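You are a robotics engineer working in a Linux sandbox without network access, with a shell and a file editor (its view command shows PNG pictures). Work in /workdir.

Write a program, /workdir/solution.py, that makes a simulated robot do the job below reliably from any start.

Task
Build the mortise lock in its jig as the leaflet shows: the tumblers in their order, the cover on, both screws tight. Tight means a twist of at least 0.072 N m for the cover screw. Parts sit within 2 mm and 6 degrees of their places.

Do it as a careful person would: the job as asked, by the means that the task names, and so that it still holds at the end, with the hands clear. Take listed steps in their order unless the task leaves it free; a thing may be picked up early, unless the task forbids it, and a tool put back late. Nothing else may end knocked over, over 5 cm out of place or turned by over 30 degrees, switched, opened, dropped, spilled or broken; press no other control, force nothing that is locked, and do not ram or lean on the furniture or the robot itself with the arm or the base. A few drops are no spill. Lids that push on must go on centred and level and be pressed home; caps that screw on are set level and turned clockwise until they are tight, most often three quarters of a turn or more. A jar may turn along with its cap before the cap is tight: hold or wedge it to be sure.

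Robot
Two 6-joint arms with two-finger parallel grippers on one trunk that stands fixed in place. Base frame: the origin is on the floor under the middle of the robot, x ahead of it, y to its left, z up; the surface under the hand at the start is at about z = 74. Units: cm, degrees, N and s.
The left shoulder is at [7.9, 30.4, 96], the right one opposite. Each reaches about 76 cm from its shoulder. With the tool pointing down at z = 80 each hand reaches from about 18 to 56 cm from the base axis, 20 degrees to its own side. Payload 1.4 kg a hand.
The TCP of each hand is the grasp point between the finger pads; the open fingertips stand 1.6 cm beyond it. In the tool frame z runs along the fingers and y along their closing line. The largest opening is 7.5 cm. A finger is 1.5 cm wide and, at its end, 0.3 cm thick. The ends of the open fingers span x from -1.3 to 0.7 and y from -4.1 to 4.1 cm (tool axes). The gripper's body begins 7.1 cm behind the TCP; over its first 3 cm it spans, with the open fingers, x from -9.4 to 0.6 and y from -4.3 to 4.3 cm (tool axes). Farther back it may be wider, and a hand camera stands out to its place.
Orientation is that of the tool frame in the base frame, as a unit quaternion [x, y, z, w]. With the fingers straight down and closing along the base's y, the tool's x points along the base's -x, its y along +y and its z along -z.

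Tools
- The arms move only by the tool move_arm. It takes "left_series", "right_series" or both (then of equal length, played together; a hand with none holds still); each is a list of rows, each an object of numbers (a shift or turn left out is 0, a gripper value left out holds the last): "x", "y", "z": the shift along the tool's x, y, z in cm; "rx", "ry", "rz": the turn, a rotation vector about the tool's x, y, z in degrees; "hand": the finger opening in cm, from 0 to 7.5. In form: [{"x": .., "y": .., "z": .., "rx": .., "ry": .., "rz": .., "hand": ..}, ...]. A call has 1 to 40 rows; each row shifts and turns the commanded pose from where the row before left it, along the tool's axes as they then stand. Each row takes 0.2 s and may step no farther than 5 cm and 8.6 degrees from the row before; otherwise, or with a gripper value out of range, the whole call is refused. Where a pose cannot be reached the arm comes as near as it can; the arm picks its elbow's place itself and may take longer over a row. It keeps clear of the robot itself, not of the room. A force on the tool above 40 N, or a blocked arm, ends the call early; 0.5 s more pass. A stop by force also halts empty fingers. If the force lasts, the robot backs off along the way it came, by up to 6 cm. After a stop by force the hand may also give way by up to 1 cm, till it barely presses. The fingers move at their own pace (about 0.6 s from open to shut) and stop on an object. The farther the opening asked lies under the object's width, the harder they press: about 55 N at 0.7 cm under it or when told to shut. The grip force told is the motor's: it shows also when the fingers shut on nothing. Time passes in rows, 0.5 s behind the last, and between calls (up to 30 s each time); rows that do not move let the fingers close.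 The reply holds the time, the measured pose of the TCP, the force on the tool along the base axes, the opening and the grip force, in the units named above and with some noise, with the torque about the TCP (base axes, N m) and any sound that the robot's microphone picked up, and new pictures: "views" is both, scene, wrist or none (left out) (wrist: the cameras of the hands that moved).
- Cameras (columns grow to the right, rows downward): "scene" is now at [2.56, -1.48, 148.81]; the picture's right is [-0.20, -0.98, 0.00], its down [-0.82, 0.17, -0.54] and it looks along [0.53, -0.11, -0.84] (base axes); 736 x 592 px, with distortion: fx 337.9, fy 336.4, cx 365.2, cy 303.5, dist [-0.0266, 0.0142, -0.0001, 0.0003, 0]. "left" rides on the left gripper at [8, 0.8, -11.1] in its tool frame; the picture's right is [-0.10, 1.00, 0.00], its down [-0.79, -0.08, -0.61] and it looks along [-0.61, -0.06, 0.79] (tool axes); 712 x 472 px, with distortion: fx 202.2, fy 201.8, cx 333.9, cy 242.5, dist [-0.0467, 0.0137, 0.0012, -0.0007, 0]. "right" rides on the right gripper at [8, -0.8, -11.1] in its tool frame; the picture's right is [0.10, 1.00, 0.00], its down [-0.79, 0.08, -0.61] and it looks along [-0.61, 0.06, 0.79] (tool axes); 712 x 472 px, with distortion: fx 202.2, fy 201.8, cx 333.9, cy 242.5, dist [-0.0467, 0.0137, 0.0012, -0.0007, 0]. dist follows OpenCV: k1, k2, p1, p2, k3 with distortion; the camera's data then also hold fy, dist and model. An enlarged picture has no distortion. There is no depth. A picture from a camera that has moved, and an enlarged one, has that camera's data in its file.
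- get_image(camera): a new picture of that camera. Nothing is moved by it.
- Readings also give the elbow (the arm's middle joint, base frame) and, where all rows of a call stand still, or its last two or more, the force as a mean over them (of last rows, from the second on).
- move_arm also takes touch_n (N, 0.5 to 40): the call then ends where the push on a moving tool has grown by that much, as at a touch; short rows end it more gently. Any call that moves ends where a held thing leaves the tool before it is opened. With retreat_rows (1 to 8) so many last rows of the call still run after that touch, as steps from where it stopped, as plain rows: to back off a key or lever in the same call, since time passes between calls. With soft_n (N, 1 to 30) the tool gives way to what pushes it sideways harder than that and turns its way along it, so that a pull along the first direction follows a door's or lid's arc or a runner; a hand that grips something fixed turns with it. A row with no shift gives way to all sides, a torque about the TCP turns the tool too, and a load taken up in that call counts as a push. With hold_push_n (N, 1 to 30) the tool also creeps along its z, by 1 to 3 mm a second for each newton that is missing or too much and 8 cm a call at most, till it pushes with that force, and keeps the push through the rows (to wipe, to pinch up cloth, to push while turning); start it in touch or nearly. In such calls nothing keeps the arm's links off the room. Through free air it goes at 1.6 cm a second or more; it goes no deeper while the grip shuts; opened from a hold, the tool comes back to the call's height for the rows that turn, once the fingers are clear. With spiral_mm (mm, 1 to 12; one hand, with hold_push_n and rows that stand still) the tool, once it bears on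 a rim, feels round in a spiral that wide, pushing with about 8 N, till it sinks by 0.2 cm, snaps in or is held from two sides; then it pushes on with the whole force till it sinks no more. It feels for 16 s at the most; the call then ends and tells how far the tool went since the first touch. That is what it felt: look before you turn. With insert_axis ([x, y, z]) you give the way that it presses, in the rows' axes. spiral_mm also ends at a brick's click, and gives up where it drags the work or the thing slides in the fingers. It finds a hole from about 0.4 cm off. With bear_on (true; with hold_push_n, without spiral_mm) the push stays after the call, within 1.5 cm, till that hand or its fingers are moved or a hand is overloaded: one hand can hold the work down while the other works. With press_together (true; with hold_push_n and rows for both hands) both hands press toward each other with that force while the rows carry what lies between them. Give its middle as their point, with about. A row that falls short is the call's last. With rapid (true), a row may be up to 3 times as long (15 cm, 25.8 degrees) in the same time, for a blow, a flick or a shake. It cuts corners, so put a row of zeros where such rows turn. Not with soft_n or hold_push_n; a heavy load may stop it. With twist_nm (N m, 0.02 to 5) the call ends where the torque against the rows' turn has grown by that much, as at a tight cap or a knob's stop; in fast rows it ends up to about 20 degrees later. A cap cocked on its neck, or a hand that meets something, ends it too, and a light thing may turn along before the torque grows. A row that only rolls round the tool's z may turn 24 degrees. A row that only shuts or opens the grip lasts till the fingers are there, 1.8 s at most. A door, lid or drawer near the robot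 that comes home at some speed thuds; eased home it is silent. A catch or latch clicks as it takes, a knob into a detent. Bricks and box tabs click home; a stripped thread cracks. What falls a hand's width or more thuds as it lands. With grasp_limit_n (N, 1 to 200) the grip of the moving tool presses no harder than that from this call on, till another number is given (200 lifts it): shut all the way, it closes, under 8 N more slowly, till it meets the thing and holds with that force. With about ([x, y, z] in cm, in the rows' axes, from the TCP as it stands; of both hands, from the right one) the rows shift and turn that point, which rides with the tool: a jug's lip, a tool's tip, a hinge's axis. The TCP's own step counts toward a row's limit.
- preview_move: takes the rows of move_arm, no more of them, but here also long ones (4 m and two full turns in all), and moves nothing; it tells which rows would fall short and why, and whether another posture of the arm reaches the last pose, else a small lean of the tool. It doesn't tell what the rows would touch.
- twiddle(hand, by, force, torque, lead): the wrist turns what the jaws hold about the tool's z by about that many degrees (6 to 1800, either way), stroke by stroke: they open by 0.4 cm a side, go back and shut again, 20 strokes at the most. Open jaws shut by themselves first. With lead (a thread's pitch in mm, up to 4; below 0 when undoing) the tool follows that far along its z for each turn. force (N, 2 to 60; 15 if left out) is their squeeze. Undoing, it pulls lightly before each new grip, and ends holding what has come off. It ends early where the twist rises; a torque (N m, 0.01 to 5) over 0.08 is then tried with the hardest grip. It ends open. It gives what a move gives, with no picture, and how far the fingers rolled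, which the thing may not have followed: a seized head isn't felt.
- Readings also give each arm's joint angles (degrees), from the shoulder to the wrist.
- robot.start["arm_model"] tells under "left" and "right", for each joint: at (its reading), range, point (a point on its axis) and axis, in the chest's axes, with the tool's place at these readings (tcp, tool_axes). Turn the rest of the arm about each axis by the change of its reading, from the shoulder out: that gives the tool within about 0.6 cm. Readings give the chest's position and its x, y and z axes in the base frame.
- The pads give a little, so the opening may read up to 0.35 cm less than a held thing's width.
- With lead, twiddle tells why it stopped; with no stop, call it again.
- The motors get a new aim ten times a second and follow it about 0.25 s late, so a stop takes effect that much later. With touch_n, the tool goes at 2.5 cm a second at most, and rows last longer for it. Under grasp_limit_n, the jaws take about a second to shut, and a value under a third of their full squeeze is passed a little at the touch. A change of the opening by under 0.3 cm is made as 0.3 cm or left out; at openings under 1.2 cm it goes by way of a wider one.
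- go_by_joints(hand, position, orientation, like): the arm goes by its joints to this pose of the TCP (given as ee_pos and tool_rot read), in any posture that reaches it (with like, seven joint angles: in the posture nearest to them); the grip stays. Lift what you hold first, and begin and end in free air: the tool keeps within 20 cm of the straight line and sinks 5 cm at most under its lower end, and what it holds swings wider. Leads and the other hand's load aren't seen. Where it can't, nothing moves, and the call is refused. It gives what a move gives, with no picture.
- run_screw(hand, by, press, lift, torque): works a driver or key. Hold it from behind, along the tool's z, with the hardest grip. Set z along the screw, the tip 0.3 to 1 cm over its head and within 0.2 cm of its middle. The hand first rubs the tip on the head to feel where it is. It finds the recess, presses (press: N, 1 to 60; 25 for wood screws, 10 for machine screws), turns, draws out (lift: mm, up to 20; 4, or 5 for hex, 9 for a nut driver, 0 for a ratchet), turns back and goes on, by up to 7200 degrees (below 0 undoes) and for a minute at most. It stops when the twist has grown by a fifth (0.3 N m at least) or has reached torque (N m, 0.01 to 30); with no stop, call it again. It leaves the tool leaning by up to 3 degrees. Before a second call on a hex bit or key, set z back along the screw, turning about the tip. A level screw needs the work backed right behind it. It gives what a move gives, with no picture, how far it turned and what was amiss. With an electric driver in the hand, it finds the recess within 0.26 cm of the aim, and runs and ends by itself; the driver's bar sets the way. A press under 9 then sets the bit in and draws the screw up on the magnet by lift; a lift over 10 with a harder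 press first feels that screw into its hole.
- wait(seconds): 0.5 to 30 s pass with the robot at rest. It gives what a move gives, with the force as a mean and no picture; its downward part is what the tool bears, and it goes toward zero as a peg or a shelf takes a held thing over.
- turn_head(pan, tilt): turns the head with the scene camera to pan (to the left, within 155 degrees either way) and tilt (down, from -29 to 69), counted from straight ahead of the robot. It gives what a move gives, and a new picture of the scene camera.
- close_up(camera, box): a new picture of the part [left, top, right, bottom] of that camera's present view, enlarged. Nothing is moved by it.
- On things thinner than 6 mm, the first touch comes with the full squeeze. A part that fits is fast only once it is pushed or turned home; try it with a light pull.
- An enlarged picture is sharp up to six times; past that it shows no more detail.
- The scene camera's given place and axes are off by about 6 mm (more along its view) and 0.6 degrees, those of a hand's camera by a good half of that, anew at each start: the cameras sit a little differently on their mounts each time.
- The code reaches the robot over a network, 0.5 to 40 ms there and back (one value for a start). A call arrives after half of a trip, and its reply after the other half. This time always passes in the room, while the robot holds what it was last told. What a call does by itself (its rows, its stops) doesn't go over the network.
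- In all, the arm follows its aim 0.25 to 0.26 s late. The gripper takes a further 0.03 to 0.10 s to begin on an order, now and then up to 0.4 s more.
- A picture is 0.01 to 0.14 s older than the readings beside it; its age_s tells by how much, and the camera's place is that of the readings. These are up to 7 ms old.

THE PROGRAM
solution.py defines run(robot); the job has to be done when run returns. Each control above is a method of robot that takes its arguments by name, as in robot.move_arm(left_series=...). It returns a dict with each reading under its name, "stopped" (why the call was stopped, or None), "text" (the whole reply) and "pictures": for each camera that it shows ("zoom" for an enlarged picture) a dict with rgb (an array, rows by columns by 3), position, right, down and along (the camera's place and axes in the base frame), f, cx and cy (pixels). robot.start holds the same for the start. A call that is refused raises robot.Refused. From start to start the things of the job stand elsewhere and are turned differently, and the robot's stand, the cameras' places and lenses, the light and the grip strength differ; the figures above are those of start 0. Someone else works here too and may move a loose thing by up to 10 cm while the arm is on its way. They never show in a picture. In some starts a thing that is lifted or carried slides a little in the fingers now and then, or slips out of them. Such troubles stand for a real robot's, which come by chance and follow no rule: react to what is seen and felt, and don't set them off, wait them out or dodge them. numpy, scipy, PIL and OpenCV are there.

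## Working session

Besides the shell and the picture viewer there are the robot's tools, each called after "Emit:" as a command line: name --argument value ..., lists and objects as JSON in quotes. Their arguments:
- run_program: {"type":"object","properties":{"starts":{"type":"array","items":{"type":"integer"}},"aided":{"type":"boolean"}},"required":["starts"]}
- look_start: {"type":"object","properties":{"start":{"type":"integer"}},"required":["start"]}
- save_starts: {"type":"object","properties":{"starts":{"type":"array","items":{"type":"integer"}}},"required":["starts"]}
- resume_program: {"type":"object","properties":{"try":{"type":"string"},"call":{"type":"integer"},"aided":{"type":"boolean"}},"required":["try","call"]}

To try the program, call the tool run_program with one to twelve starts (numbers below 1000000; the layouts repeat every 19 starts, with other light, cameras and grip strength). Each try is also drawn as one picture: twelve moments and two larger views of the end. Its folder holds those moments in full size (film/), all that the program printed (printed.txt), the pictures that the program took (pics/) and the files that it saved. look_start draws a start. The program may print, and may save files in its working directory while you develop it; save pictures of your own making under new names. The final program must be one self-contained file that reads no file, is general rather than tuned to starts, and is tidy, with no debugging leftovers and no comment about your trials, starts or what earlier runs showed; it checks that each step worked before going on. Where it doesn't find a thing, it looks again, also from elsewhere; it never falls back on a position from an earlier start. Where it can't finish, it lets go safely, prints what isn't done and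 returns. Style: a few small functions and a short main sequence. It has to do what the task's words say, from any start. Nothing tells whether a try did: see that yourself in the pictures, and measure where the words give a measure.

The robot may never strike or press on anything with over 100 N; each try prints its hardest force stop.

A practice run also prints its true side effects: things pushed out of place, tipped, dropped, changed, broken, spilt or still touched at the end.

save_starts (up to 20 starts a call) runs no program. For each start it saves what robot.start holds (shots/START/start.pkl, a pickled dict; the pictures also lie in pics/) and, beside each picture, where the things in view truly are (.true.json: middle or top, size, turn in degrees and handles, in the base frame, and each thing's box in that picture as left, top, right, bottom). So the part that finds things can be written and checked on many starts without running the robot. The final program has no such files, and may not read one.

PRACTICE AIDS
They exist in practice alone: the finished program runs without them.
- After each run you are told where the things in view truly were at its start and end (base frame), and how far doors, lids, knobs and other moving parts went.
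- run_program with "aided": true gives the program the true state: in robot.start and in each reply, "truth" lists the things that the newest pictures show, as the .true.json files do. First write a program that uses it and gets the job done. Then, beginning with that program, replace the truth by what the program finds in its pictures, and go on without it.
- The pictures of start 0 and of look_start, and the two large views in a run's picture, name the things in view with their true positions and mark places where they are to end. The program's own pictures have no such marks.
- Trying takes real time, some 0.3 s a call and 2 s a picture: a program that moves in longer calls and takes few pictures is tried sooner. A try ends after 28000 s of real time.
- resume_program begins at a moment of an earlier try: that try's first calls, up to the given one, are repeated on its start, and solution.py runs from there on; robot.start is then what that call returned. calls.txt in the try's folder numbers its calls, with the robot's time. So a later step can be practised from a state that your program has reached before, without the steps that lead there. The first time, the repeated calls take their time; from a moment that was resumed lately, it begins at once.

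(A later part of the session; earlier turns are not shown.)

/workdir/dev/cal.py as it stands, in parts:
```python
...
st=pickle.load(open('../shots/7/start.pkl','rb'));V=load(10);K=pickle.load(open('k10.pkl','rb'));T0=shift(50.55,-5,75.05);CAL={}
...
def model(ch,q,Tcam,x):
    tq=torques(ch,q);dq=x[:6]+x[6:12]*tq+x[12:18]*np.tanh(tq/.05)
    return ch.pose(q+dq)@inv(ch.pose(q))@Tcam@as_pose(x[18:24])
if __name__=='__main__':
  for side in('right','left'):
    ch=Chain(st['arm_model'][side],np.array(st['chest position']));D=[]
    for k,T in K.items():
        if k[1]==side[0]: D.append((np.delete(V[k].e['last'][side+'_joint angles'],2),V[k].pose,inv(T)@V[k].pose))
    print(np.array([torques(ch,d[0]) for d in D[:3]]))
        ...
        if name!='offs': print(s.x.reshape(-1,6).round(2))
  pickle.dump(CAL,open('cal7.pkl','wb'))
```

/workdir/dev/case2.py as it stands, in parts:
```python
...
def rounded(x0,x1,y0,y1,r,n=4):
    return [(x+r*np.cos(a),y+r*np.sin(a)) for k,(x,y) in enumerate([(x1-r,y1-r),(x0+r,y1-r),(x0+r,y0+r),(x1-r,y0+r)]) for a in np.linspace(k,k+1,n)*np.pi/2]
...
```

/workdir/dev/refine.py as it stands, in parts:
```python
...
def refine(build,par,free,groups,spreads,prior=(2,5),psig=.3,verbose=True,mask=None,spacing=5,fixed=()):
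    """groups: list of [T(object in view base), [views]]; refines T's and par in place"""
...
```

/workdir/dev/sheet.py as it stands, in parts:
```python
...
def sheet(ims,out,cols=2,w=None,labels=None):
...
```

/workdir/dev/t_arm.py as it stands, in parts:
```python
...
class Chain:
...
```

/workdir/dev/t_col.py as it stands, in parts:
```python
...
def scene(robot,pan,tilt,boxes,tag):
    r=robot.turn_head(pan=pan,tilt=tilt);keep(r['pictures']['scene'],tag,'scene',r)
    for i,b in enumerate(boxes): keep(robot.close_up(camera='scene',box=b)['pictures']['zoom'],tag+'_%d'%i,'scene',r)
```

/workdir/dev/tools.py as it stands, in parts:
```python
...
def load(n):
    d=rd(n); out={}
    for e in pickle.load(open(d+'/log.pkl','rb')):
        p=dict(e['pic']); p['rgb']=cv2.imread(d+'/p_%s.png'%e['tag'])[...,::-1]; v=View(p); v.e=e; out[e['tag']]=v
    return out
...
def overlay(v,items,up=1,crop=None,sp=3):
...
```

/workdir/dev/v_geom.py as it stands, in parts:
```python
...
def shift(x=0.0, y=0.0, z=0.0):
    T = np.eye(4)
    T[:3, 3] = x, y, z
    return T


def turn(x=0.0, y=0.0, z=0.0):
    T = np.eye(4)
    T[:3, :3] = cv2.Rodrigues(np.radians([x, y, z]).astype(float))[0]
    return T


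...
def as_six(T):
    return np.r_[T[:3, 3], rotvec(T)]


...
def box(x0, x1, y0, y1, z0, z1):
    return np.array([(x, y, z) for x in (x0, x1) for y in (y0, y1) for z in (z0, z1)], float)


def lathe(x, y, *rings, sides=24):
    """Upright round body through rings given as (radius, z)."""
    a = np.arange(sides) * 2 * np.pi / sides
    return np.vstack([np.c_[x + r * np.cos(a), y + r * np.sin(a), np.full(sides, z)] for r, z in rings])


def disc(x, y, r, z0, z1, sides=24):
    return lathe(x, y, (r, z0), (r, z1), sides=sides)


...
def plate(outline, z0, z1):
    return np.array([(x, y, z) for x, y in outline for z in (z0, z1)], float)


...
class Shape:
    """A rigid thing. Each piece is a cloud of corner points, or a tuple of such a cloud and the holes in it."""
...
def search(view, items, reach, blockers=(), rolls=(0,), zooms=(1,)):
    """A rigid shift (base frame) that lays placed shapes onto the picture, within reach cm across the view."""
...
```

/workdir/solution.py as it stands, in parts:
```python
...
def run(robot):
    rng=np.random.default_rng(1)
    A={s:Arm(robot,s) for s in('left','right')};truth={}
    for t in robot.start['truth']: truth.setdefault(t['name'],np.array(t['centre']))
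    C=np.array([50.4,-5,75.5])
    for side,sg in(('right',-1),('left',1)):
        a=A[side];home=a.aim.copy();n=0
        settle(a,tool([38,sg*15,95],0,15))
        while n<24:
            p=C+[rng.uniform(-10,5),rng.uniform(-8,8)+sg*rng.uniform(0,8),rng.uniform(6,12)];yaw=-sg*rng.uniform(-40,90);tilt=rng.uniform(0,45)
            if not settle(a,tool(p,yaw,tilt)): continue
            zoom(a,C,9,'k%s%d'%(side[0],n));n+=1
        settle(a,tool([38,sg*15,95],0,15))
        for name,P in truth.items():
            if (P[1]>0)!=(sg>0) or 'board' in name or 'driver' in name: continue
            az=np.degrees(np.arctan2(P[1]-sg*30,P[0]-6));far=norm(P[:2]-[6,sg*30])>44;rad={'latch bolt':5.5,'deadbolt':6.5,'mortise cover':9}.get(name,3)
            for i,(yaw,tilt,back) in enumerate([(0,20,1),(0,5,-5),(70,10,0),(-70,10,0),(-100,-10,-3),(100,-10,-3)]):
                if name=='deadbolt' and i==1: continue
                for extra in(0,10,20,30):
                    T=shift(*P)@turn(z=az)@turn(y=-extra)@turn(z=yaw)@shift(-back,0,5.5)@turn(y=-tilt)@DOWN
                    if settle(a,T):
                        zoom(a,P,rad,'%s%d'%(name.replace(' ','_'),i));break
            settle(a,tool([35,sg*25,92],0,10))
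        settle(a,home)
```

View /tmp/a.png

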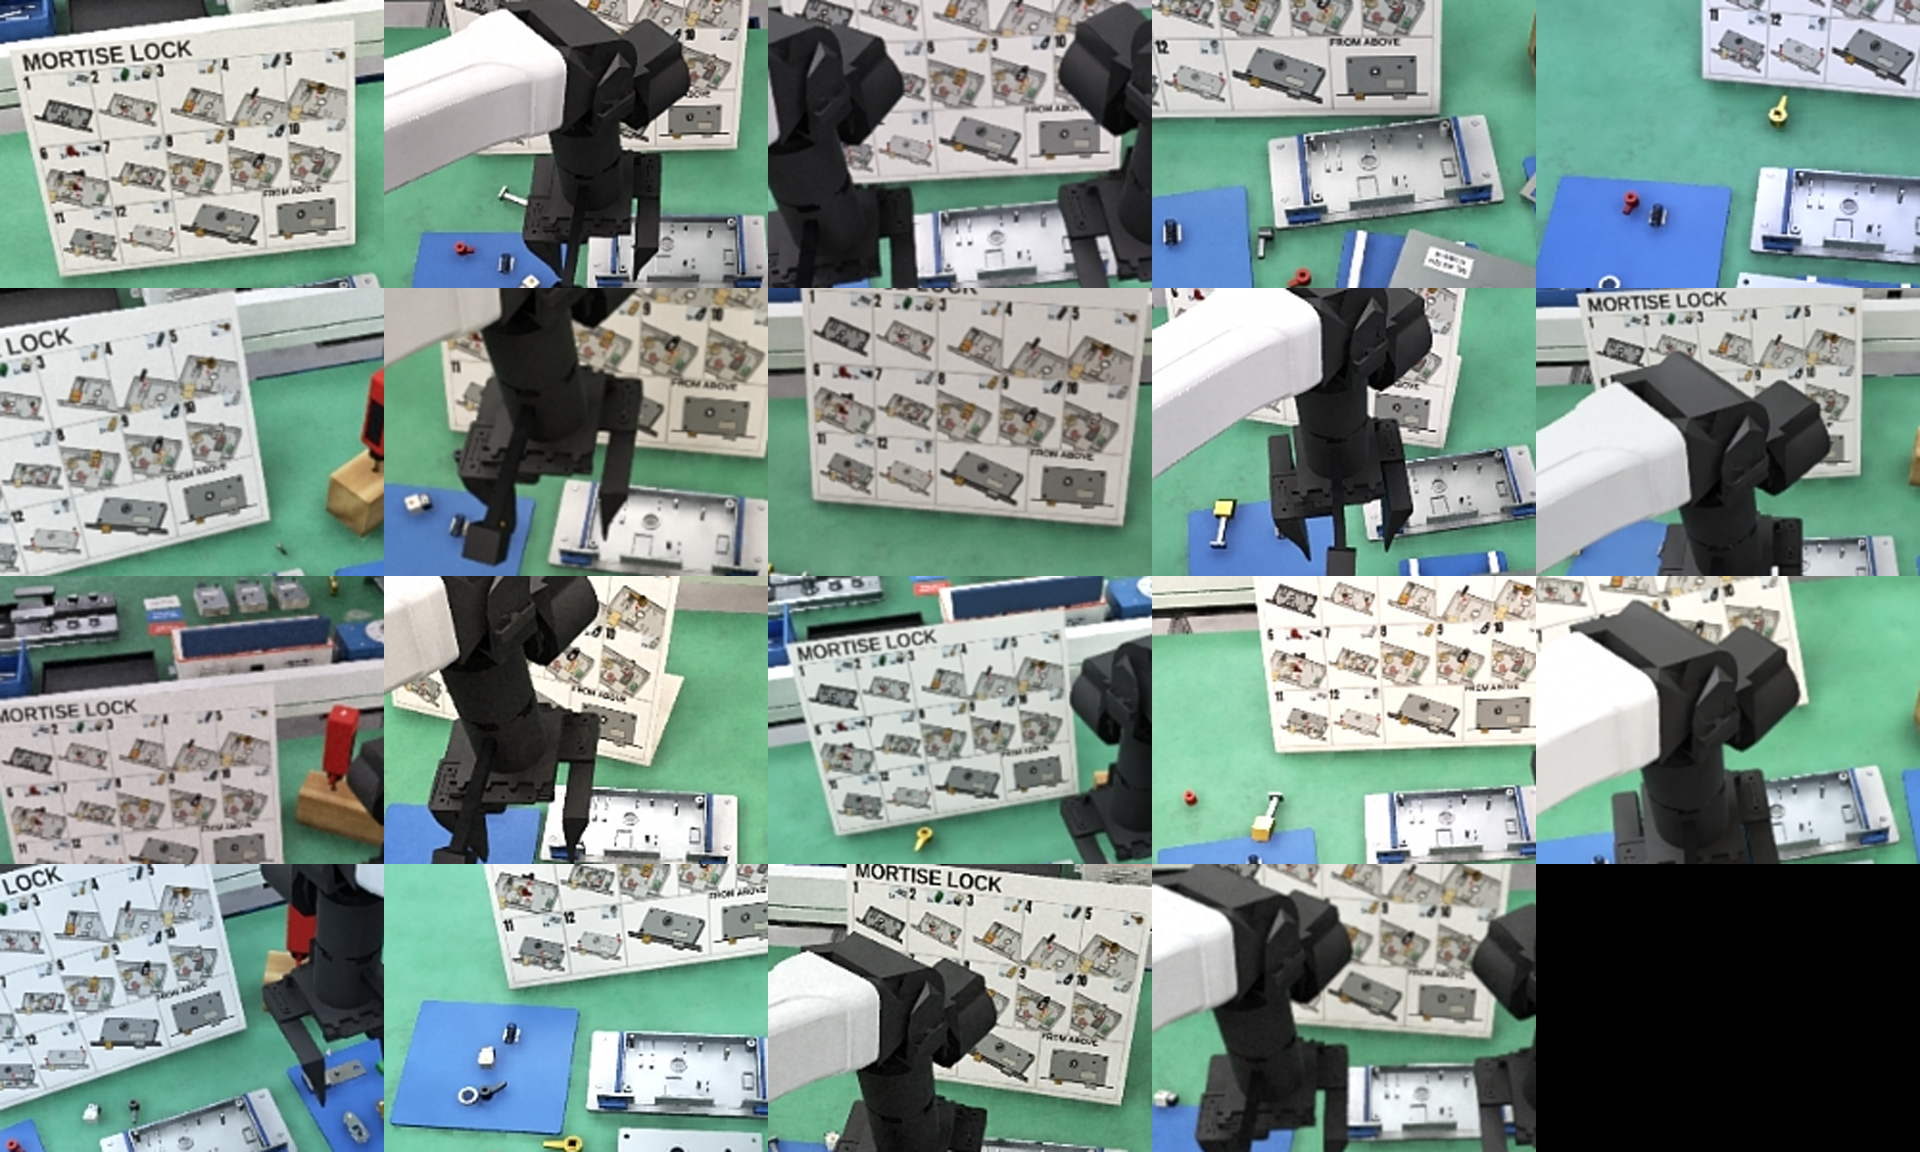

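```bash
cd /workdir/dev; cat > parts.py <<'E'
from refine import *
from types import SimpleNamespace as NS
import cal
from case2 import rounded,dark
CAL=pickle.load(open('cal7.pkl','rb'));V=cal.V;st=cal.st
CH={s:cal.Chain(st['arm_model'][s],np.array(st['chest position'])) for s in('left','right')}
for k,v in V.items():
    s=v.e['cam'];v.pose=cal.model(CH[s],np.delete(v.e['last'][s+'_joint angles'],2),v.pose,CAL[s])
TR=json.load(open(glob.glob('../shots/7/pics/*scene.true.json')[0]))['things']
def views(n): return [v for k,v in V.items() if k[:-1]==n.replace(' ','_')]
def latch(q):
    p=NS(**q)
    return [np.array([(x,y,z) for y in(-p.w,p.w) for x,z in((0,0),(0,p.h),(-p.a,p.h),(-p.b,p.c),(-p.b,0))]),box(0,p.r,-p.rw,p.rw,p.r0,p.r1),box(p.r,p.e,-p.tw,p.tw,p.t0,p.th)]
def dead(q):
    p=NS(**q)
    return [box(-p.a,0,-p.w,p.w,0,p.h),(box(0,p.e,-p.tw,p.tw,p.t0,p.t),box(p.s0,p.s1,-p.sw,p.sw,p.t0,p.t)),box(p.u0,p.u1,p.uy-p.uw,p.uy+p.uw,p.t,p.uh)]
def follower(q):
    p=NS(**q)
    return [(disc(0,0,p.R,p.z0,p.z1),box(-p.s,p.s,-p.s,p.s,p.z0,p.z1)),(lathe(0,0,(p.r,p.z1),(p.r,p.z2-p.c),(p.r-p.c,p.z2)),np.vstack([box(-p.s,p.s,-p.s,p.s,p.z1,p.z1)[::2],box(-p.s2,p.s2,-p.s2,p.s2,p.z2,p.z2)[::2]])),disc(0,0,p.r,0,p.z0),
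       plate([(p.x0,1.0),(p.x1,1.0),(p.x2,p.e),(p.x3,p.e)],p.a0,p.a1)]
def rocker(q):
    p=NS(**q)
    return [(disc(0,0,p.R,0,p.h),disc(0,0,p.r,0,p.h)),plate([(-p.w,.6),(p.w,.6),(p.w1,p.l),(0,p.e),(-p.w1,p.l)],p.a0,p.a1)]
def cam(q):
    p=NS(**q)
    return [(disc(0,0,p.R,0,p.h),disc(0,0,p.r,0,p.h)),box(-p.w,p.w,-p.e,-.6,p.a0,p.a1)]
def motor(q):
    p=NS(**q)
    return [plate(rounded(p.m,p.a,-p.w,p.w,p.r),0,p.h),plate(rounded(-p.a,p.m,-p.w2,p.w2,p.r2),0,p.h2),disc(p.nx,0,p.nr,p.h,p.nh,12),box(p.l0,p.l1,-p.lw,p.lw,p.h2,p.h2+.002)]
def switch(q):
    p=NS(**q)
    return [box(-p.a,p.a,-p.w,p.w,0,p.h),box(p.b0,p.b1,-p.bw,p.bw,p.h,p.bh)]
def tumbler(q):
    p=NS(**q);h=p.h
    o=[(-p.e,p.w0),(-p.x1,p.w1),(-p.x2,p.w2)];o=o+[(x,-y) for x,y in o]+[(p.R*np.cos(a),p.R*np.sin(a)) for a in np.radians([-90,-60,-30,0,30,60,90])]
    return [(plate(o,0,h),disc(0,0,p.r,0,h,16),box(-p.g0,-p.g1,p.f0,p.f1,0,h),box(-p.g1,-p.g2,p.n0,p.n1,0,h),box(-p.g2,-p.g3,p.b0,p.b1,0,h))]
def cover(q):
    p=NS(**q);h=p.h
    return [(plate(rounded(p.x0,p.x1,-p.Y,p.Y,p.c),0,h),*[disc(x,y,r,0,h,12) for x,y,r in((p.ax,p.ay,p.ar),(p.bx,p.by,p.ar),(p.dx,p.dy,p.dr),(p.px,p.py,p.pr))]),(disc(1,1.6,p.R,h,p.H),disc(1,1.6,p.r,h,p.H)),box(p.l0,p.l1,p.l2,p.l3,h,h+.002)]
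def screw(q):
    p=NS(**q)
    return [disc(0,0,p.r,-p.l,0,12),lathe(0,0,(p.R,0),(p.R,p.h1),(p.R2,p.h2),sides=12)]
tu=dict(h=.3,e=4.5,w0=.55,x1=4.1,w1=1.1,x2=2.,w2=1.1,R=.7,r=.34,g0=3.8,g1=3.,g2=2.5,g3=1.8,f0=-.38,f1=.38,b0=-.62,b1=.62)
M={'latch bolt':(latch,dict(w=1.2,h=1.5,a=2.2,b=3.4,c=.1,r=4.3,rw=.3,r0=.3,r1=1,e=4.7,tw=1.,t0=0,th=1.4),['b']),
'deadbolt':(dead,dict(a=3.6,w=1.7,h=1.5,e=6.2,tw=1.3,t0=0,t=.3,s0=4.7,s1=5.6,sw=.35,u0=1.7,u1=2.1,uy=0,uw=.2,uh=1.3),['a']),
'spindle follower':(follower,dict(R=1.15,z0=.25,z1=1.6,z2=2.2,r=.8,c=.08,s=.41,s2=.5,x0=-.45,x1=.45,x2=.2,x3=-.2,e=3.55,a0=1.,a1=1.5),['R']),
'return rocker':(rocker,dict(R=.75,h=1.5,r=.34,w=.3,w1=.3,l=2.6,e=2.95,a0=0,a1=.5),['R']),
'throw cam':(cam,dict(R=.8,h=1.5,r=.34,w=.3,e=1.8,a0=0,a1=.6),['R']),
'clutch motor':(motor,dict(m=-.1,a=1.4,w=.9,r=.15,h=1.2,w2=.9,r2=.25,h2=1.,nx=.8,nr=.27,nh=1.4,l0=-1.1,l1=-.4,lw=.55),['a']),
'bolt switch':(switch,dict(a=1,w=.5,h=1.2,b0=-.8,b1=-.4,bw=.2,bh=1.4),['a']),
'brass tumbler':(tumbler,dict(tu,n0=-.5,n1=-.2),['e']),'black tumbler':(tumbler,dict(tu,n0=-.15,n1=.15),['e']),'steel tumbler':(tumbler,dict(tu,n0=.2,n1=.5),['e']),
'mortise cover':(cover,dict(x0=-4.9,x1=4.9,Y=8.8,c=.3,h=.2,ax=-3.8,ay=7.9,bx=3.8,by=-7.9,ar=.28,dx=3.7,dy=7.8,dr=.35,px=2.2,py=-4.6,pr=.35,R=1.3,r=.85,H=1.4,l0=-3.4,l1=-1,l2=-6,l3=-1),['Y']),
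}
if __name__=='__main__':
  try: OUT=pickle.load(open('parts.pkl','rb'))
  except: OUT={}
  ims=[]
  for n in sys.argv[1:]:
    b,par,fixed=M[n];t=[t for t in TR if t['name']==n][0];vs=views(n);S=Shape(*b(par));best=None
    for a in range(4):
        T=shift(*t['centre'])@turn(z=t['yaw']+90*a)@shift(*-S.middle);Ts=[];sc=0
        for v in vs:
            m,s=search(v,[(S,T)],.8,rolls=(-3,0,3));Ts.append(m@T);sc+=s
        if best is None or sc>best[0]: best=(sc,a,Ts)
    print(n,best[:2]);G=[[T,[v]] for T,v in zip(best[2],vs)]
    free=[k for k in par if k not in fixed]
    refine(b,par,[],G,[8,6],mask=dark if 'cover' in n else None,prior=(.3,1),verbose=False)
    S=refine(b,par,free,G,[8,8,6,6,5,4,4,3,3,2,2,1.5,1.5],mask=dark if 'cover' in n else None,prior=(.3,1),spacing=4)
    print(np.array([as_six(g[0]@shift(*S.middle)) for g in G]).round(2),t['centre'],t['size'],(S.corners.max(0)-S.corners.min(0)))
    OUT[n]=(par,[g[0] for g in G])
    for g in G[:4]:
        im=overlay(g[1][0],[(S,g[0])],1,crop=20,sp=4);f=min(460/im.shape[1],330/im.shape[0]);ims.append(cv2.resize(im,None,fx=f,fy=f,interpolation=cv2.INTER_AREA))
  pickle.dump(OUT,open('parts.pkl','wb'));sheet(ims,'/tmp/a.png',4)
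E
python3 parts.py 'latch bolt' deadbolt 'spindle follower' 'return rocker'
```

```text
latch bolt (2.602799960308748, 1)
n 2378 meanw 0.963 w=1.207(4)  h=1.447(14)  a=2.211(6)  c=0.103(21)  r=4.431(14)  rw=0.346(2)  r0=0.004(16)  r1=0.638(14)  e=4.822(15)  tw=1.006(6)  t0=0.028(24)  th=1.360(20)
[[  61.85   27.1    74.56   -0.3     0.1  -105.16]
 [  61.89   27.13   74.53   -0.49    0.4  -104.91]
 [  61.92   27.08   74.61    0.49    0.54 -104.61]
 [  62.01   26.65   74.5     0.22   -0.22 -105.22]
 [  62.04   26.93   74.58   -1.25   -0.06 -105.21]] [61.3, 26.9, 74.8] [2.4, 8.1, 1.5] [8.222 2.413 1.447]
deadbolt (1.6248147057938216, 1)
n 2007 meanw 0.902 w=1.709(7)  h=1.402(23)  e=6.401(28)  tw=1.512(6)  t0=0.232(23)  t=0.234(24)  s0=4.855(24)  s1=5.862(27)  sw=0.325(5)  u0=1.604(13)  u1=2.094(17)  uy=0.003(9)  uw=0.257(8)  uh=1.269(36)
[[ 52.78 -27.09  75.23  -0.47  -0.26 -80.8 ]
 [ 52.63 -26.87  75.2   -0.72  -0.06 -80.32]
 [ 52.88 -27.55  75.16   0.68  -0.15 -80.64]
 [ 52.84 -27.28  75.04   0.74   1.1  -80.61]] [52.7, -26.9, 75.2] [3.4, 9.8, 1.5] [10.001  3.418  1.402]
spindle follower (3.563013299236108, 1)
n 4543 meanw 0.926 z0=0.302(62)  z1=1.572(60)  z2=1.906(60)  r=0.812(1)  c=0.087(1)  s=0.504(2)  s2=0.510(1)  x0=-0.476(5)  x1=0.503(4)  x2=0.158(10)  x3=-0.278(10)  e=3.633(5)  a0=0.833(61)  a1=1.358(61)
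[[ 32.64  24.12  74.9   -0.05  -0.16 158.97]
 [ 32.43  24.24  74.91   0.48   0.02 158.88]
 [ 32.56  24.33  75.03  -0.77   0.63 159.73]
 [ 32.58  24.04  74.95  -0.06  -0.37 158.92]
 [ 32.63  24.18  74.93   0.59   1.46 158.93]
 [ 32.65  24.18  74.84   0.32  -0.77 159.41]] [31.9, 24.2, 75.1] [4.7, 2.3, 2.2] [2.3   4.783 1.906]
return rocker (3.4058070022102136, 1)
n 1645 meanw 0.842 h=1.427(13)  r=0.337(2)  w=0.332(4)  w1=0.301(3)  l=2.733(10)  e=3.023(10)  a0=-0.036(16)  a1=0.485(14)
[[ 39.73  42.46  74.7    0.75   0.11 -31.56]
 [ 39.73  42.43  74.65   0.17   0.46 -31.48]
 [ 39.82  42.36  74.77   0.69  -0.47 -30.29]
 [ 39.97  42.27  74.7    0.26  -0.44 -32.03]
 [ 39.99  42.38  74.36   0.94   0.52 -31.5 ]] [39.2, 42.2, 74.7] [3.7, 1.5, 1.5] [1.5   3.773 1.463]
```

View /tmp/a.png

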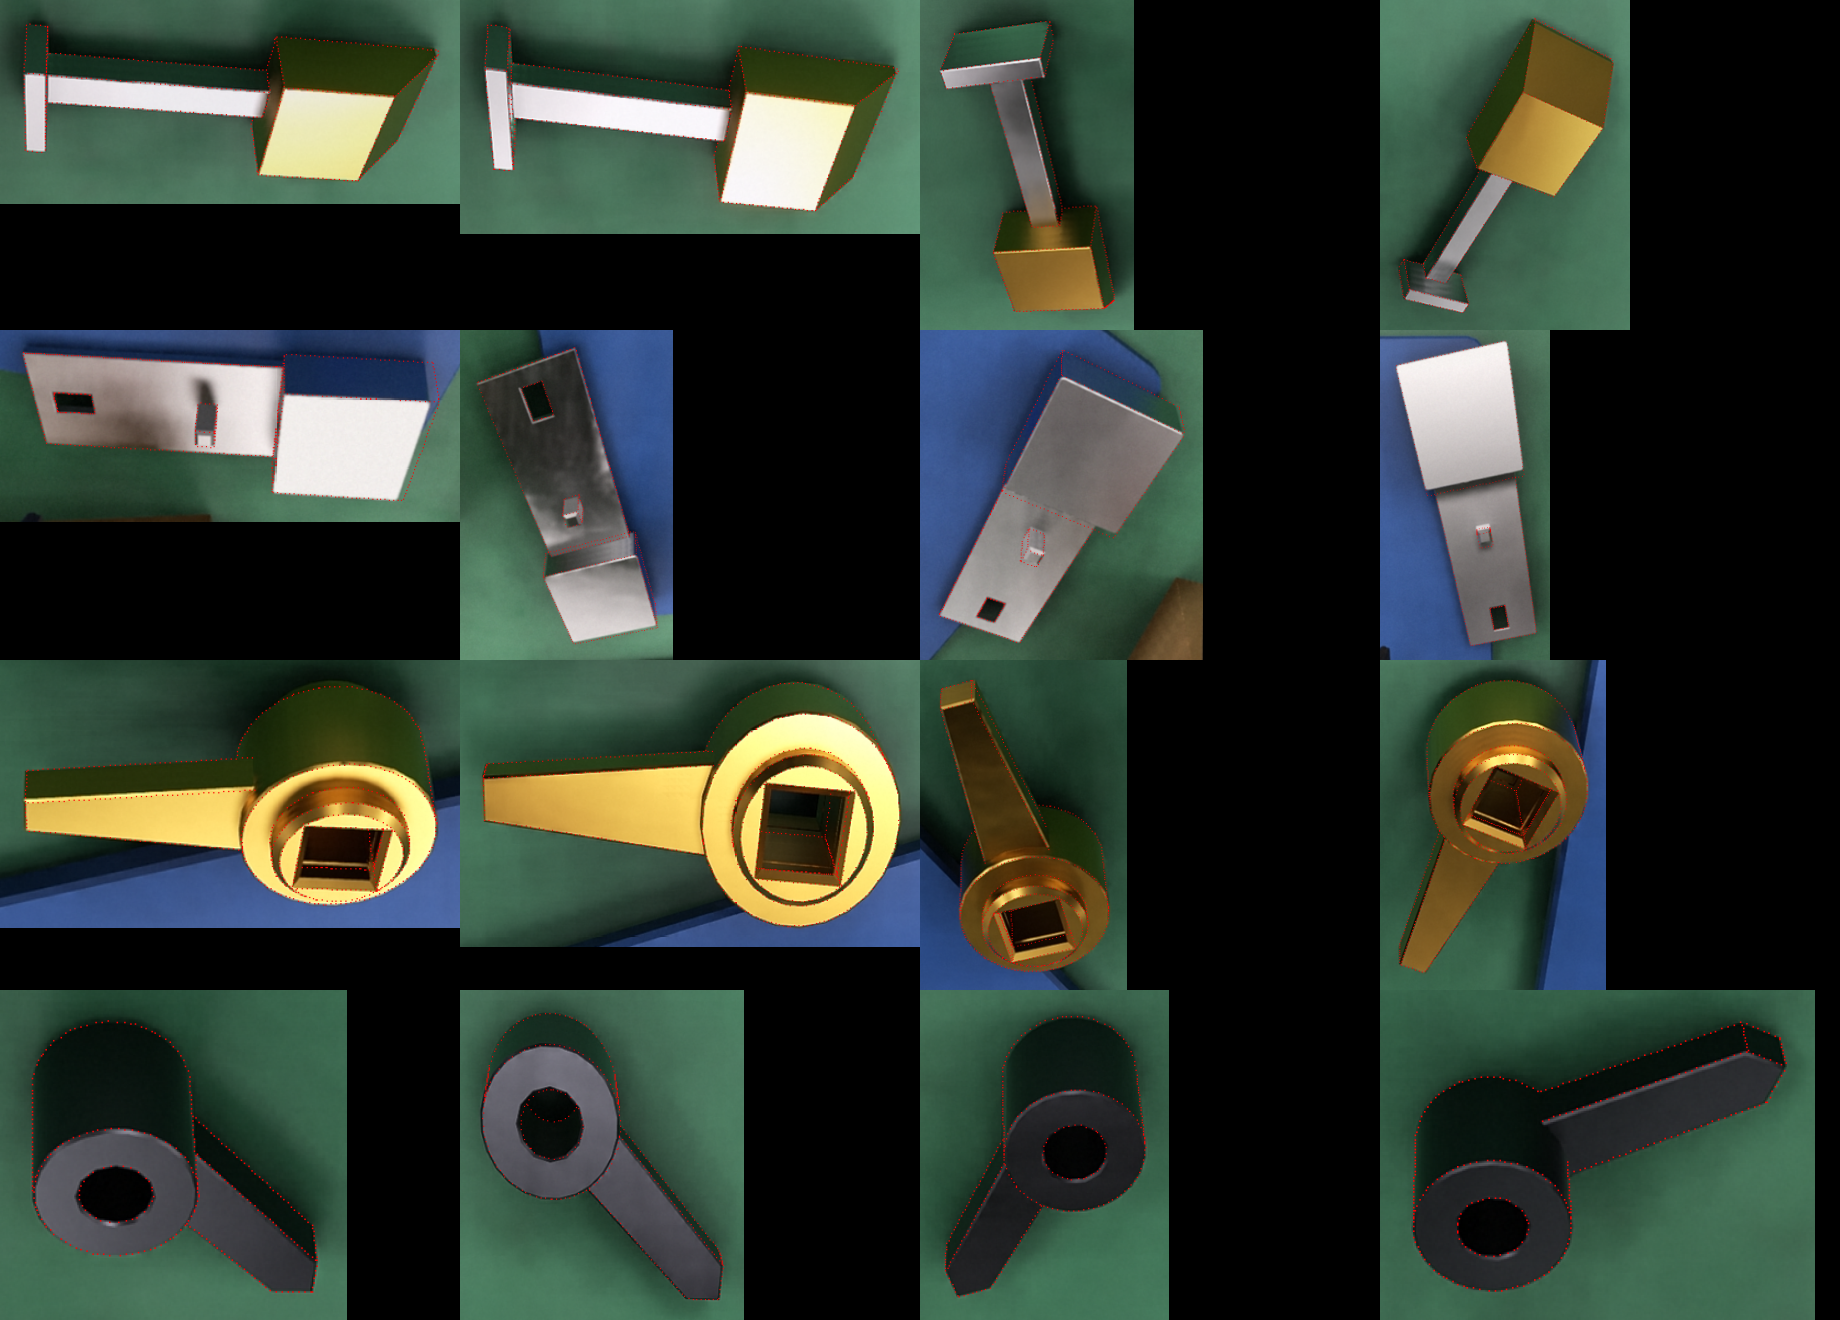

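```bash
cd /workdir/dev; python3 - <<'E'
s=open('parts.py').read()
s=s.replace("dict(w=1.2,h=1.5,a=2.2,b=3.4,c=.1,r=4.3,rw=.3,r0=.3,r1=1,e=4.7,tw=1.,t0=0,th=1.4),['b']","dict(w=1.2,h=1.5,a=2.2,b=3.35,c=.1,r=4.35,rw=.35,r0=0,r1=.7,e=4.75,tw=1.,t0=0,th=1.4),['w','r0','t0']")
s=s.replace("dict(a=3.6,w=1.7,h=1.5,e=6.2,tw=1.3,t0=0,t=.3,s0=4.7,s1=5.6,sw=.35,u0=1.7,u1=2.1,uy=0,uw=.2,uh=1.3),['a']","dict(a=3.5,w=1.7,h=1.5,e=6.3,tw=1.5,t0=0,t=.35,s0=4.8,s1=5.8,sw=.33,u0=1.6,u1=2.1,uy=0,uw=.25,uh=1.4),['w','t0','h']")
s=s.replace("dict(R=1.15,z0=.25,z1=1.6,z2=2.2,r=.8,c=.08,s=.41,s2=.5,x0=-.45,x1=.45,x2=.2,x3=-.2,e=3.55,a0=1.,a1=1.5),['R']","dict(R=1.15,z0=.45,z1=1.8,z2=2.2,r=.8,c=.08,s=.41,s2=.5,x0=-.48,x1=.48,x2=.22,x3=-.22,e=3.6,a0=1.1,a1=1.6),['R','z2','s']")
open('parts.py','w').write(s)
E
python3 parts.py 'latch bolt' deadbolt 'spindle follower' 'throw cam'; cp /tmp/a.png /tmp/b.png;  python3 parts.py 'clutch motor' 'bolt switch' 'brass tumbler' 'black tumbler' 'steel tumbler' 'mortise cover'
```

```text
latch bolt (2.8105990654436552, 1)
n 2375 meanw 0.974 h=1.440(11)  a=2.183(7)  b=3.316(10)  c=0.196(18)  r=4.417(12)  rw=0.344(2)  r1=0.628(8)  e=4.801(13)  tw=0.999(5)  th=1.336(13)
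[[  61.78   27.07   74.63   -0.29    0.23 -104.99]
 [  61.83   27.1    74.61   -0.44    0.58 -104.74]
 [  61.88   27.02   74.68    0.76    0.15 -104.59]
 [  61.93   26.74   74.66    0.02    0.36 -104.96]
 [  62.01   26.93   74.76   -0.55    0.38 -105.1 ]] [61.3, 26.9, 74.8] [2.4, 8.1, 1.5] [8.116 2.4   1.44 ]
deadbolt (2.468517976516313, 1)
n 1933 meanw 0.905 a=3.407(10)  e=6.437(18)  tw=1.501(4)  t=0.263(11)  s0=4.890(18)  s1=5.912(22)  sw=0.328(6)  u0=1.622(11)  u1=2.116(14)  uy=0.012(8)  uw=0.256(8)  uh=1.470(27)
[[ 52.86 -27.18  75.16  -0.06  -0.85 -80.65]
 [ 52.64 -26.86  75.15  -0.31  -1.14 -80.36]
 [ 52.84 -27.48  75.24  -0.22  -0.88 -80.67]
 [ 52.83 -27.23  75.18  -0.44  -0.21 -80.62]] [52.7, -26.9, 75.2] [3.4, 9.8, 1.5] [9.844 3.4   1.5  ]
spindle follower (3.789349606340254, 1)
n 4672 meanw 0.932 z0=0.598(10)  z1=1.862(3)  r=0.812(1)  c=0.087(1)  s2=0.510(1)  x0=-0.477(5)  x1=0.501(4)  x2=0.148(10)  x3=-0.288(10)  e=3.632(5)  a0=1.128(12)  a1=1.653(10)
[[ 32.63  24.12  74.76  -0.14  -0.22 158.85]
 [ 32.43  24.24  74.76   0.52   0.01 158.75]
 [ 32.56  24.33  74.89  -0.69   0.46 159.49]
 [ 32.57  24.04  74.8   -0.02  -0.37 158.83]
 [ 32.63  24.18  74.78  -0.23   1.33 158.72]
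 [ 32.65  24.18  74.7    0.06  -0.33 159.15]] [31.9, 24.2, 75.1] [4.7, 2.3, 2.2] [2.3   4.782 2.2  ]
throw cam (3.7083525527433197, 1)
n 1441 meanw 0.918 h=1.422(10)  r=0.332(2)  w=0.332(2)  e=1.797(5)  a0=-0.006(13)  a1=0.610(11)
[[54.91 39.08 74.68  0.27  0.01 45.29]
 [54.92 39.08 74.73  0.47 -0.07 45.23]
 [55.01 39.02 74.77  0.73 -0.15 45.31]
 [55.12 38.83 74.78 -0.01 -0.21 44.69]
 [55.17 38.95 74.9   0.19 -0.6  42.88]] [54.4, 38.9, 74.7] [2.6, 1.6, 1.5] [1.6   2.597 1.428]
clutch motor (4.1701763499353905, 1)
n 2908 meanw 1.078 m=-0.206(2)  w=0.902(1)  r=0.157(6)  h=1.302(7)  w2=0.890(2)  r2=0.215(7)  h2=1.160(7)  nx=0.799(3)  nr=0.302(2)  nh=1.331(10)  l0=-1.154(2)  l1=-0.448(2)  lw=0.603(1)
[[  30.39    9.29   74.76   -0.07    0.04 -107.17]
 [  30.43    9.34   74.83   -0.49    0.11 -107.32]
 [  30.52    9.26   74.84   -0.43   -0.03 -107.01]
 [  30.53    9.19   74.86   -0.13   -0.28 -107.53]
 [  30.62    9.2    74.87   -0.53    0.4  -107.35]
 [  30.53    9.09   74.77   -0.2     0.28 -106.98]] [30.0, 9.3, 74.7] [1.8, 2.8, 1.4] [2.8   1.804 1.331]
bolt switch (2.899933791767511, 1)
n 1279 meanw 0.643 w=0.498(2)  h=1.315(11)  b0=-0.799(5)  b1=-0.396(5)  bw=0.201(3)  bh=1.443(14)
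[[  38.76  -48.92   74.9    -0.53   -0.18 -103.6 ]
 [  38.73  -48.93   74.97   -0.53    0.05 -103.6 ]
 [  38.84  -48.72   74.93   -0.69    0.42 -103.4 ]
 [  38.79  -49.05   74.92   -0.79    0.07 -103.71]
 [  38.8   -48.98   74.93   -0.38    0.02 -103.62]] [38.7, -48.6, 74.7] [1.0, 2.0, 1.4] [2.    0.996 1.443]
brass tumbler (2.9993080975263773, 1)
n 3347 meanw 0.962 h=0.000(3)  w0=0.615(9)  x1=4.098(6)  w1=1.116(3)  x2=2.027(22)  w2=1.118(3)  R=0.817(2)  r=0.286(1)  g0=3.805(3)  g1=3.049(3)  g2=2.559(2)  g3=1.847(3)  f0=-0.372(3)  f1=0.371(3)  b0=-0.610(3)  b1=0.621(3)  n0=-0.620(14)  n1=-0.379(11)
[[ 39.1  -31.76  75.28  -0.47  -0.29  -0.01]
 [ 38.87 -31.75  75.28  -0.08  -0.93  -0.06]
 [ 38.84 -31.34  75.28   0.45  -0.26   0.39]
 [ 38.95 -32.04  75.36  -0.89  -0.12  -0.04]
 [ 38.9  -31.84  75.25  -0.69   0.01  -0.05]] [38.7, -31.5, 75.4] [2.2, 5.2, 0.3] [5.317 2.235 0.   ]
black tumbler (2.767095051745634, 1)
n 3159 meanw 0.794 h=0.207(3)  w0=0.611(7)  x1=4.084(6)  w1=1.125(3)  x2=2.036(25)  w2=1.126(3)  R=0.820(2)  r=0.295(2)  g0=3.810(5)  g1=3.046(4)  g2=2.553(3)  g3=1.843(3)  f0=-0.366(3)  f1=0.383(3)  b0=-0.609(3)  b1=0.629(4)  n0=-0.151(3)  n1=0.168(4)
[[ 39.04 -37.32  75.24  -0.35   0.28  -0.05]
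 [ 38.86 -37.26  75.25  -0.     0.1   -0.07]
 [ 38.92 -36.89  75.19  -0.26  -0.33   0.21]
 [ 38.89 -37.59  75.25  -0.4    0.16  -0.16]
 [ 38.82 -37.36  75.17  -0.71  -0.26  -0.02]] [38.7, -37.0, 75.4] [2.2, 5.2, 0.3] [5.32  2.252 0.207]
steel tumbler (2.9001979298070593, 1)
n 3511 meanw 1.012 h=0.002(3)  w0=0.605(8)  x1=4.098(5)  w1=1.121(3)  x2=2.035(21)  w2=1.122(2)  R=0.823(2)  r=0.344(1)  g0=3.827(3)  g1=3.045(3)  g2=2.575(2)  g3=1.834(3)  f0=-0.374(2)  f1=0.373(2)  b0=-0.619(3)  b1=0.620(3)  n0=0.384(11)  n1=0.623(13)
[[ 39.13 -26.2   75.22  -0.07  -0.44  -0.15]
 [ 38.89 -26.19  75.18  -0.25  -0.13  -0.04]
 [ 38.77 -25.77  75.19   0.77  -0.18   0.47]
 [ 39.03 -26.55  75.3   -0.9    0.03  -0.19]
 [ 38.87 -26.32  75.17  -0.48   0.15  -0.08]] [38.7, -26.0, 75.4] [2.2, 5.2, 0.3] [5.323 2.244 0.002]
mortise cover (3.2597569371893678, 1)
n 3112 meanw 1.017 x0=-4.854(10)  x1=4.900(8)  c=0.334(32)  h=0.012(12)  ax=-3.793(18)  ay=7.902(13)  bx=3.798(16)  by=-7.821(16)  ar=0.297(7)  dx=3.697(14)  dy=7.803(12)  dr=0.339(8)  px=2.204(11)  py=-4.611(10)  pr=0.320(6)  R=1.338(5)  r=0.834(8)  H=1.197(20)  l0=-3.423(12)  l1=-1.009(10)  l2=-6.026(18)  l3=-1.005(10)
[[ 36.87  -6.11  76.31  -0.09  -0.25 178.74]
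 [ 36.82  -6.11  76.32   0.45  -0.34 178.79]
 [ 36.8   -6.11  76.39  -0.08  -0.52 178.78]
 [ 37.1   -6.33  76.35   0.08  -0.27 178.36]
 [ 37.02  -6.26  76.33   0.59  -0.61 178.41]] [36.9, -6.0, 76.2] [17.6, 9.8, 1.4] [ 9.754 17.6    1.197]
```

View /tmp/a.png

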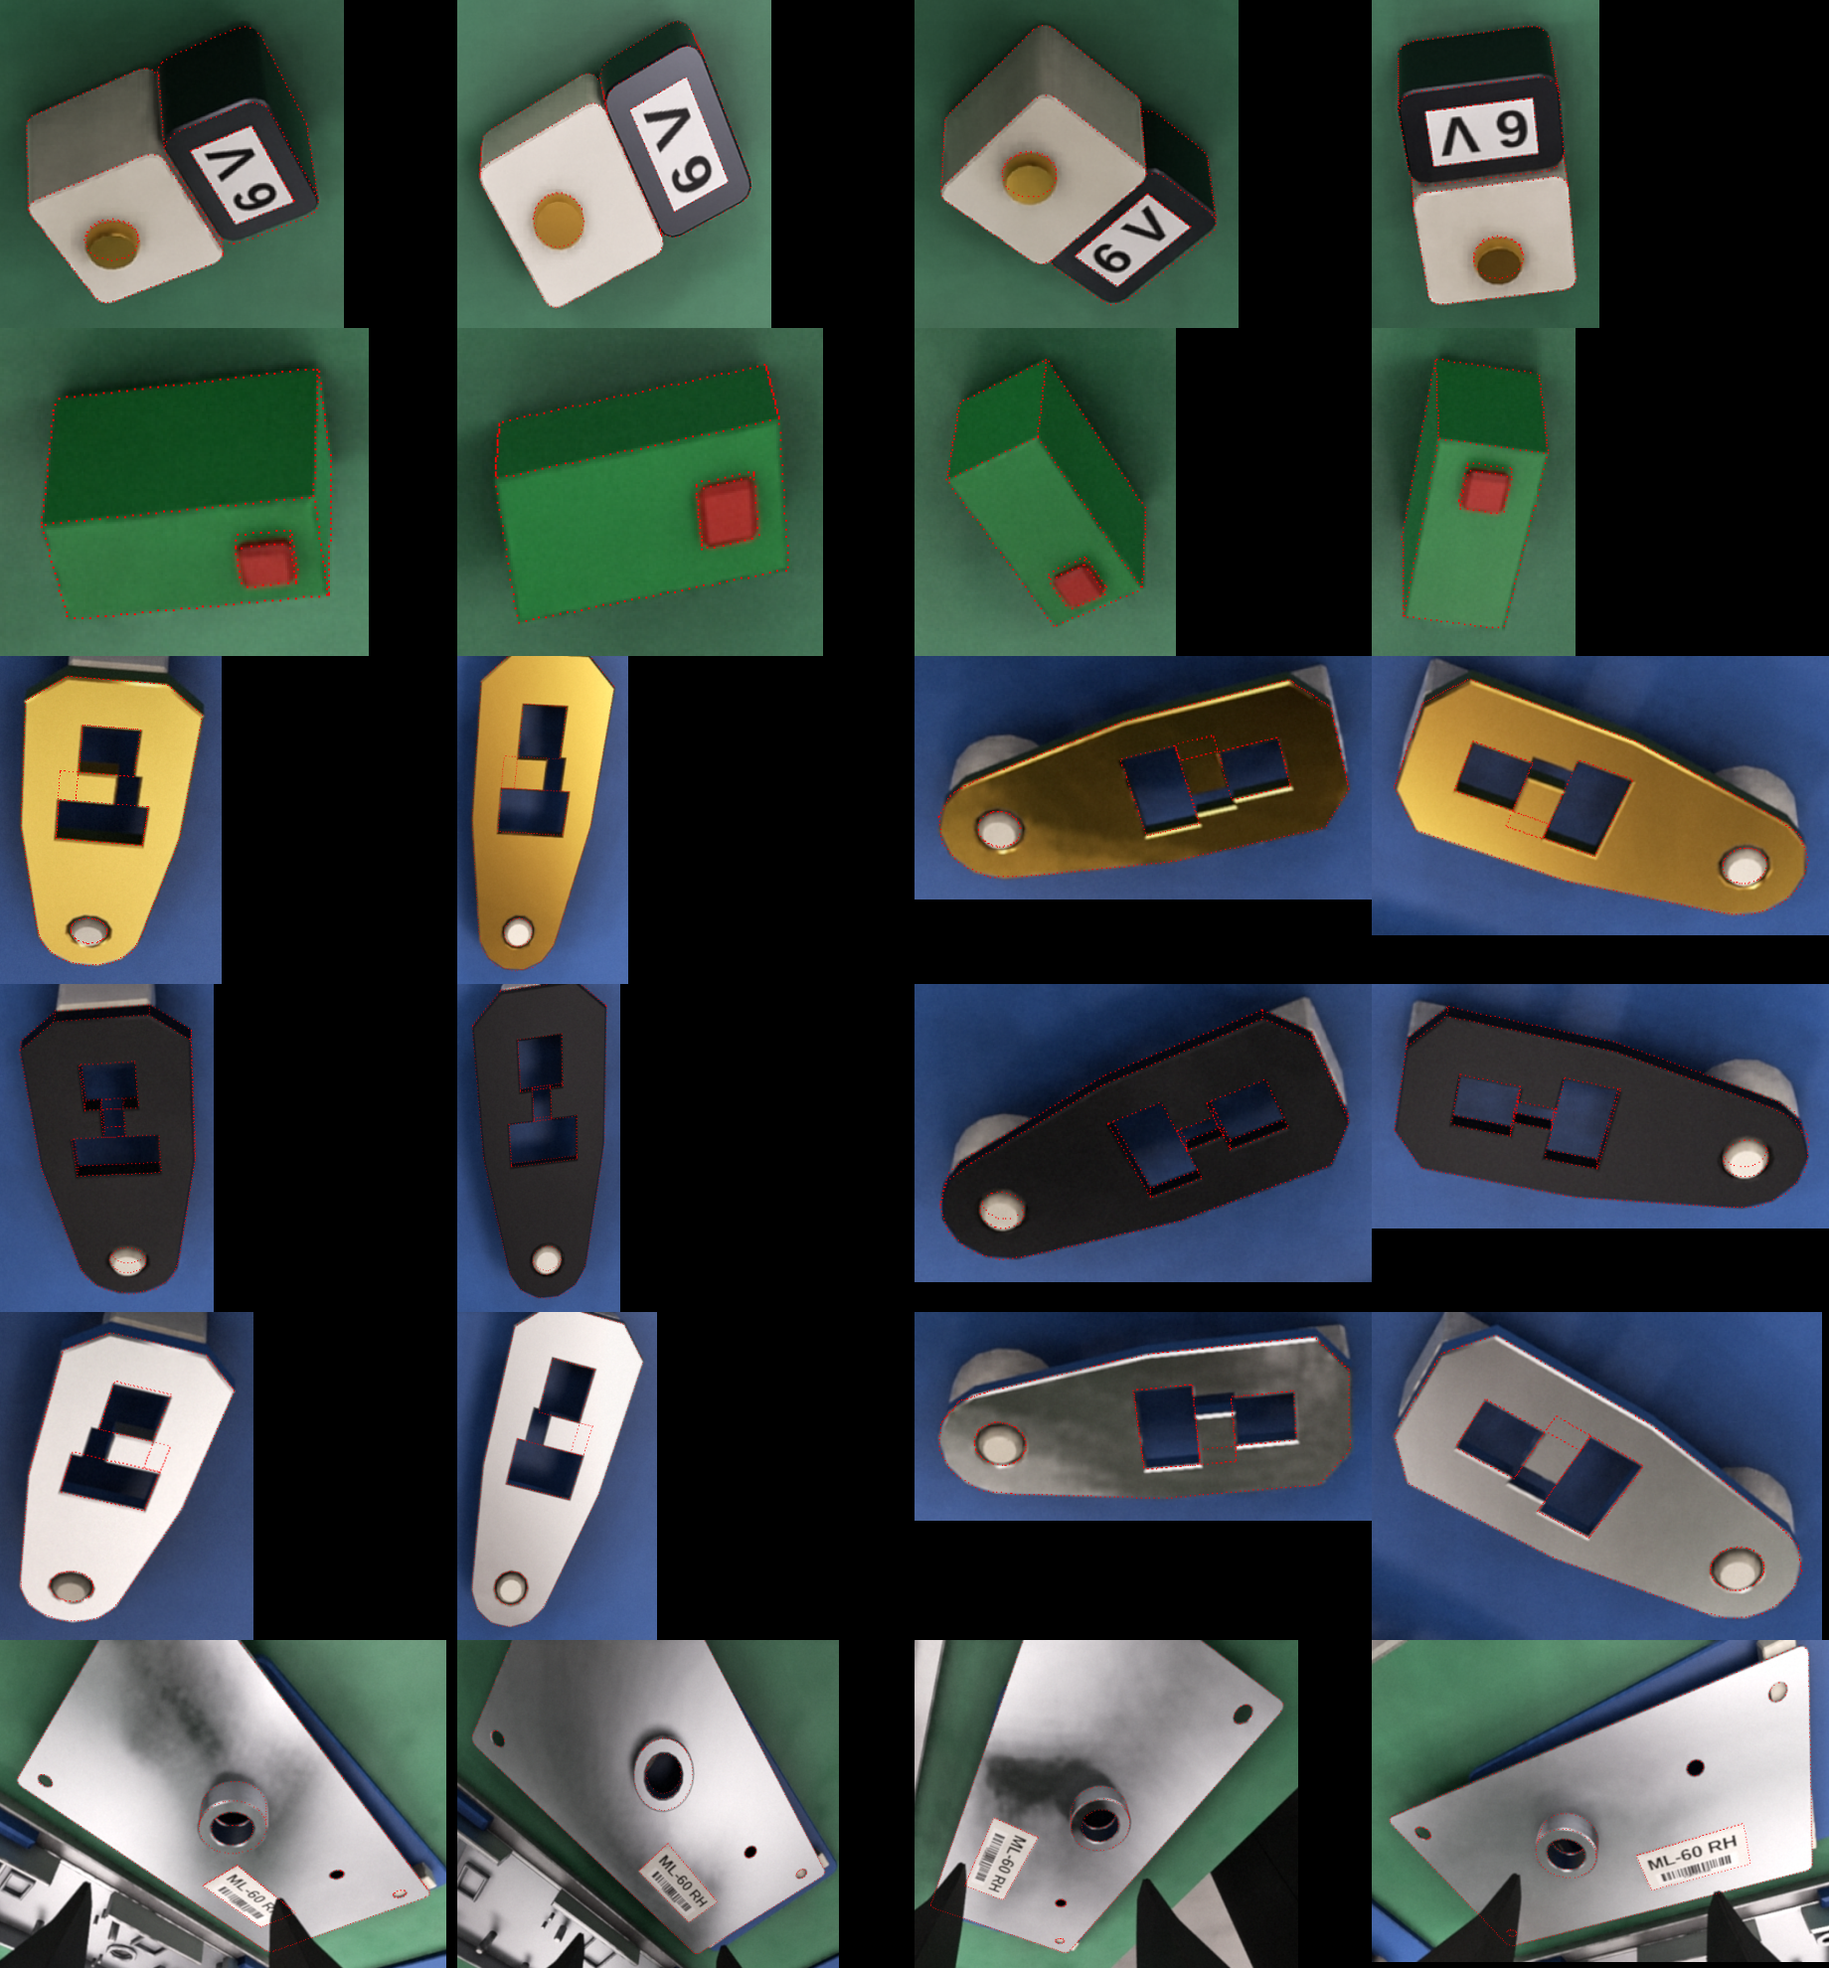

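```bash
cd /workdir
ls runs/005_start7 runs/006_start7 | tr '\n' ' '; tail -30 runs/006_start7/solution.py
```

```text
runs/005_start7: calls.txt film film.png log.pkl p_full0.png p_full1.png p_sc.png p_sc1.png p_z0.png p_z1.png p_z2.png pics printed.txt solution.py  runs/006_start7: calls.txt film film.png log.pkl p_c0.png p_c1.png p_c2.png p_c3.png p_c4.png p_c5.png p_cl0.png p_cl1.png p_cl2.png p_cl3.png p_cl4.png p_cl5.png p_cr0.png p_cr1.png p_cr2.png p_cr3.png p_cr4.png p_cr5.png p_f0.png p_f1.png p_f2.png p_f3.png p_f4.png p_f5.png p_g0.png p_g1.png p_g2.png p_g3.png pics printed.txt rec.pkl solution.py             d=np.degrees(J.T@np.linalg.solve(J@J.T+.5*np.eye(6),e));d*=min(1,20/abs(d).max())
            q=np.clip(q+d,s.rng[:,0],s.rng[:,1])
        return q,np.linalg.norm(e)

def run(robot):
    x=X(robot); h='right'; x.dt=0
    rec=[]
    def go(p,R,**k):
        x.go(h,p,R,**k); rec.append((x.cmd[h],dict(x.last)))
    R=Ry(-25)@DOWN
    go([40,-20,95],R); p=np.array([48,-8,83.]); go(p.copy(),R)
    for ax in range(3):
        for d in [.1]*8+[-.1]*16+[.1]*8:
            p[ax]+=d; go(p.copy(),R)
    pickle.dump(rec,open('rec.pkl','wb'))
    # case from several sides
    C=[50.4,-5,75.5]
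    for i,(pp,yaw,tilt) in enumerate([([55,-5,84],0,25),([52,-5,82],0,40),([53,-12,84],40,25),([50,-1,84],70,25),([52,-8,83],-30,30),([56,-5,86],0,10)]):
        x.go(h,pp,Rz(yaw)@Ry(-tilt)@DOWN); x.show(h)
        x.full(h,'f%d'%i)
        x.zoom_at(h,C,2.2,'c%d'%i)
        x.zoom_at(h,[50.4,-9.5,75.5],4.5,'cr%d'%i)
        x.zoom_at(h,[50.4,-0.5,75.5],4.5,'cl%d'%i)
    # right gripper seen by the left camera
    x.go(h,[35,-10,95],DOWN,hand=2.0); x.show(h)
    x.go('left',[33,5,97],Rz(-90)@Ry(-45)@DOWN); x.show('left')
    x.full('left','g0'); x.zoom_at('left',[35,-10,97],5,'g1')
    x.go(h,[35,-10,95],Rz(60)@DOWN); x.show(h)
    x.zoom_at('left',[35,-10,97],5,'g2')
    x.zoom(h,[260,170,420,280],'g3')
```

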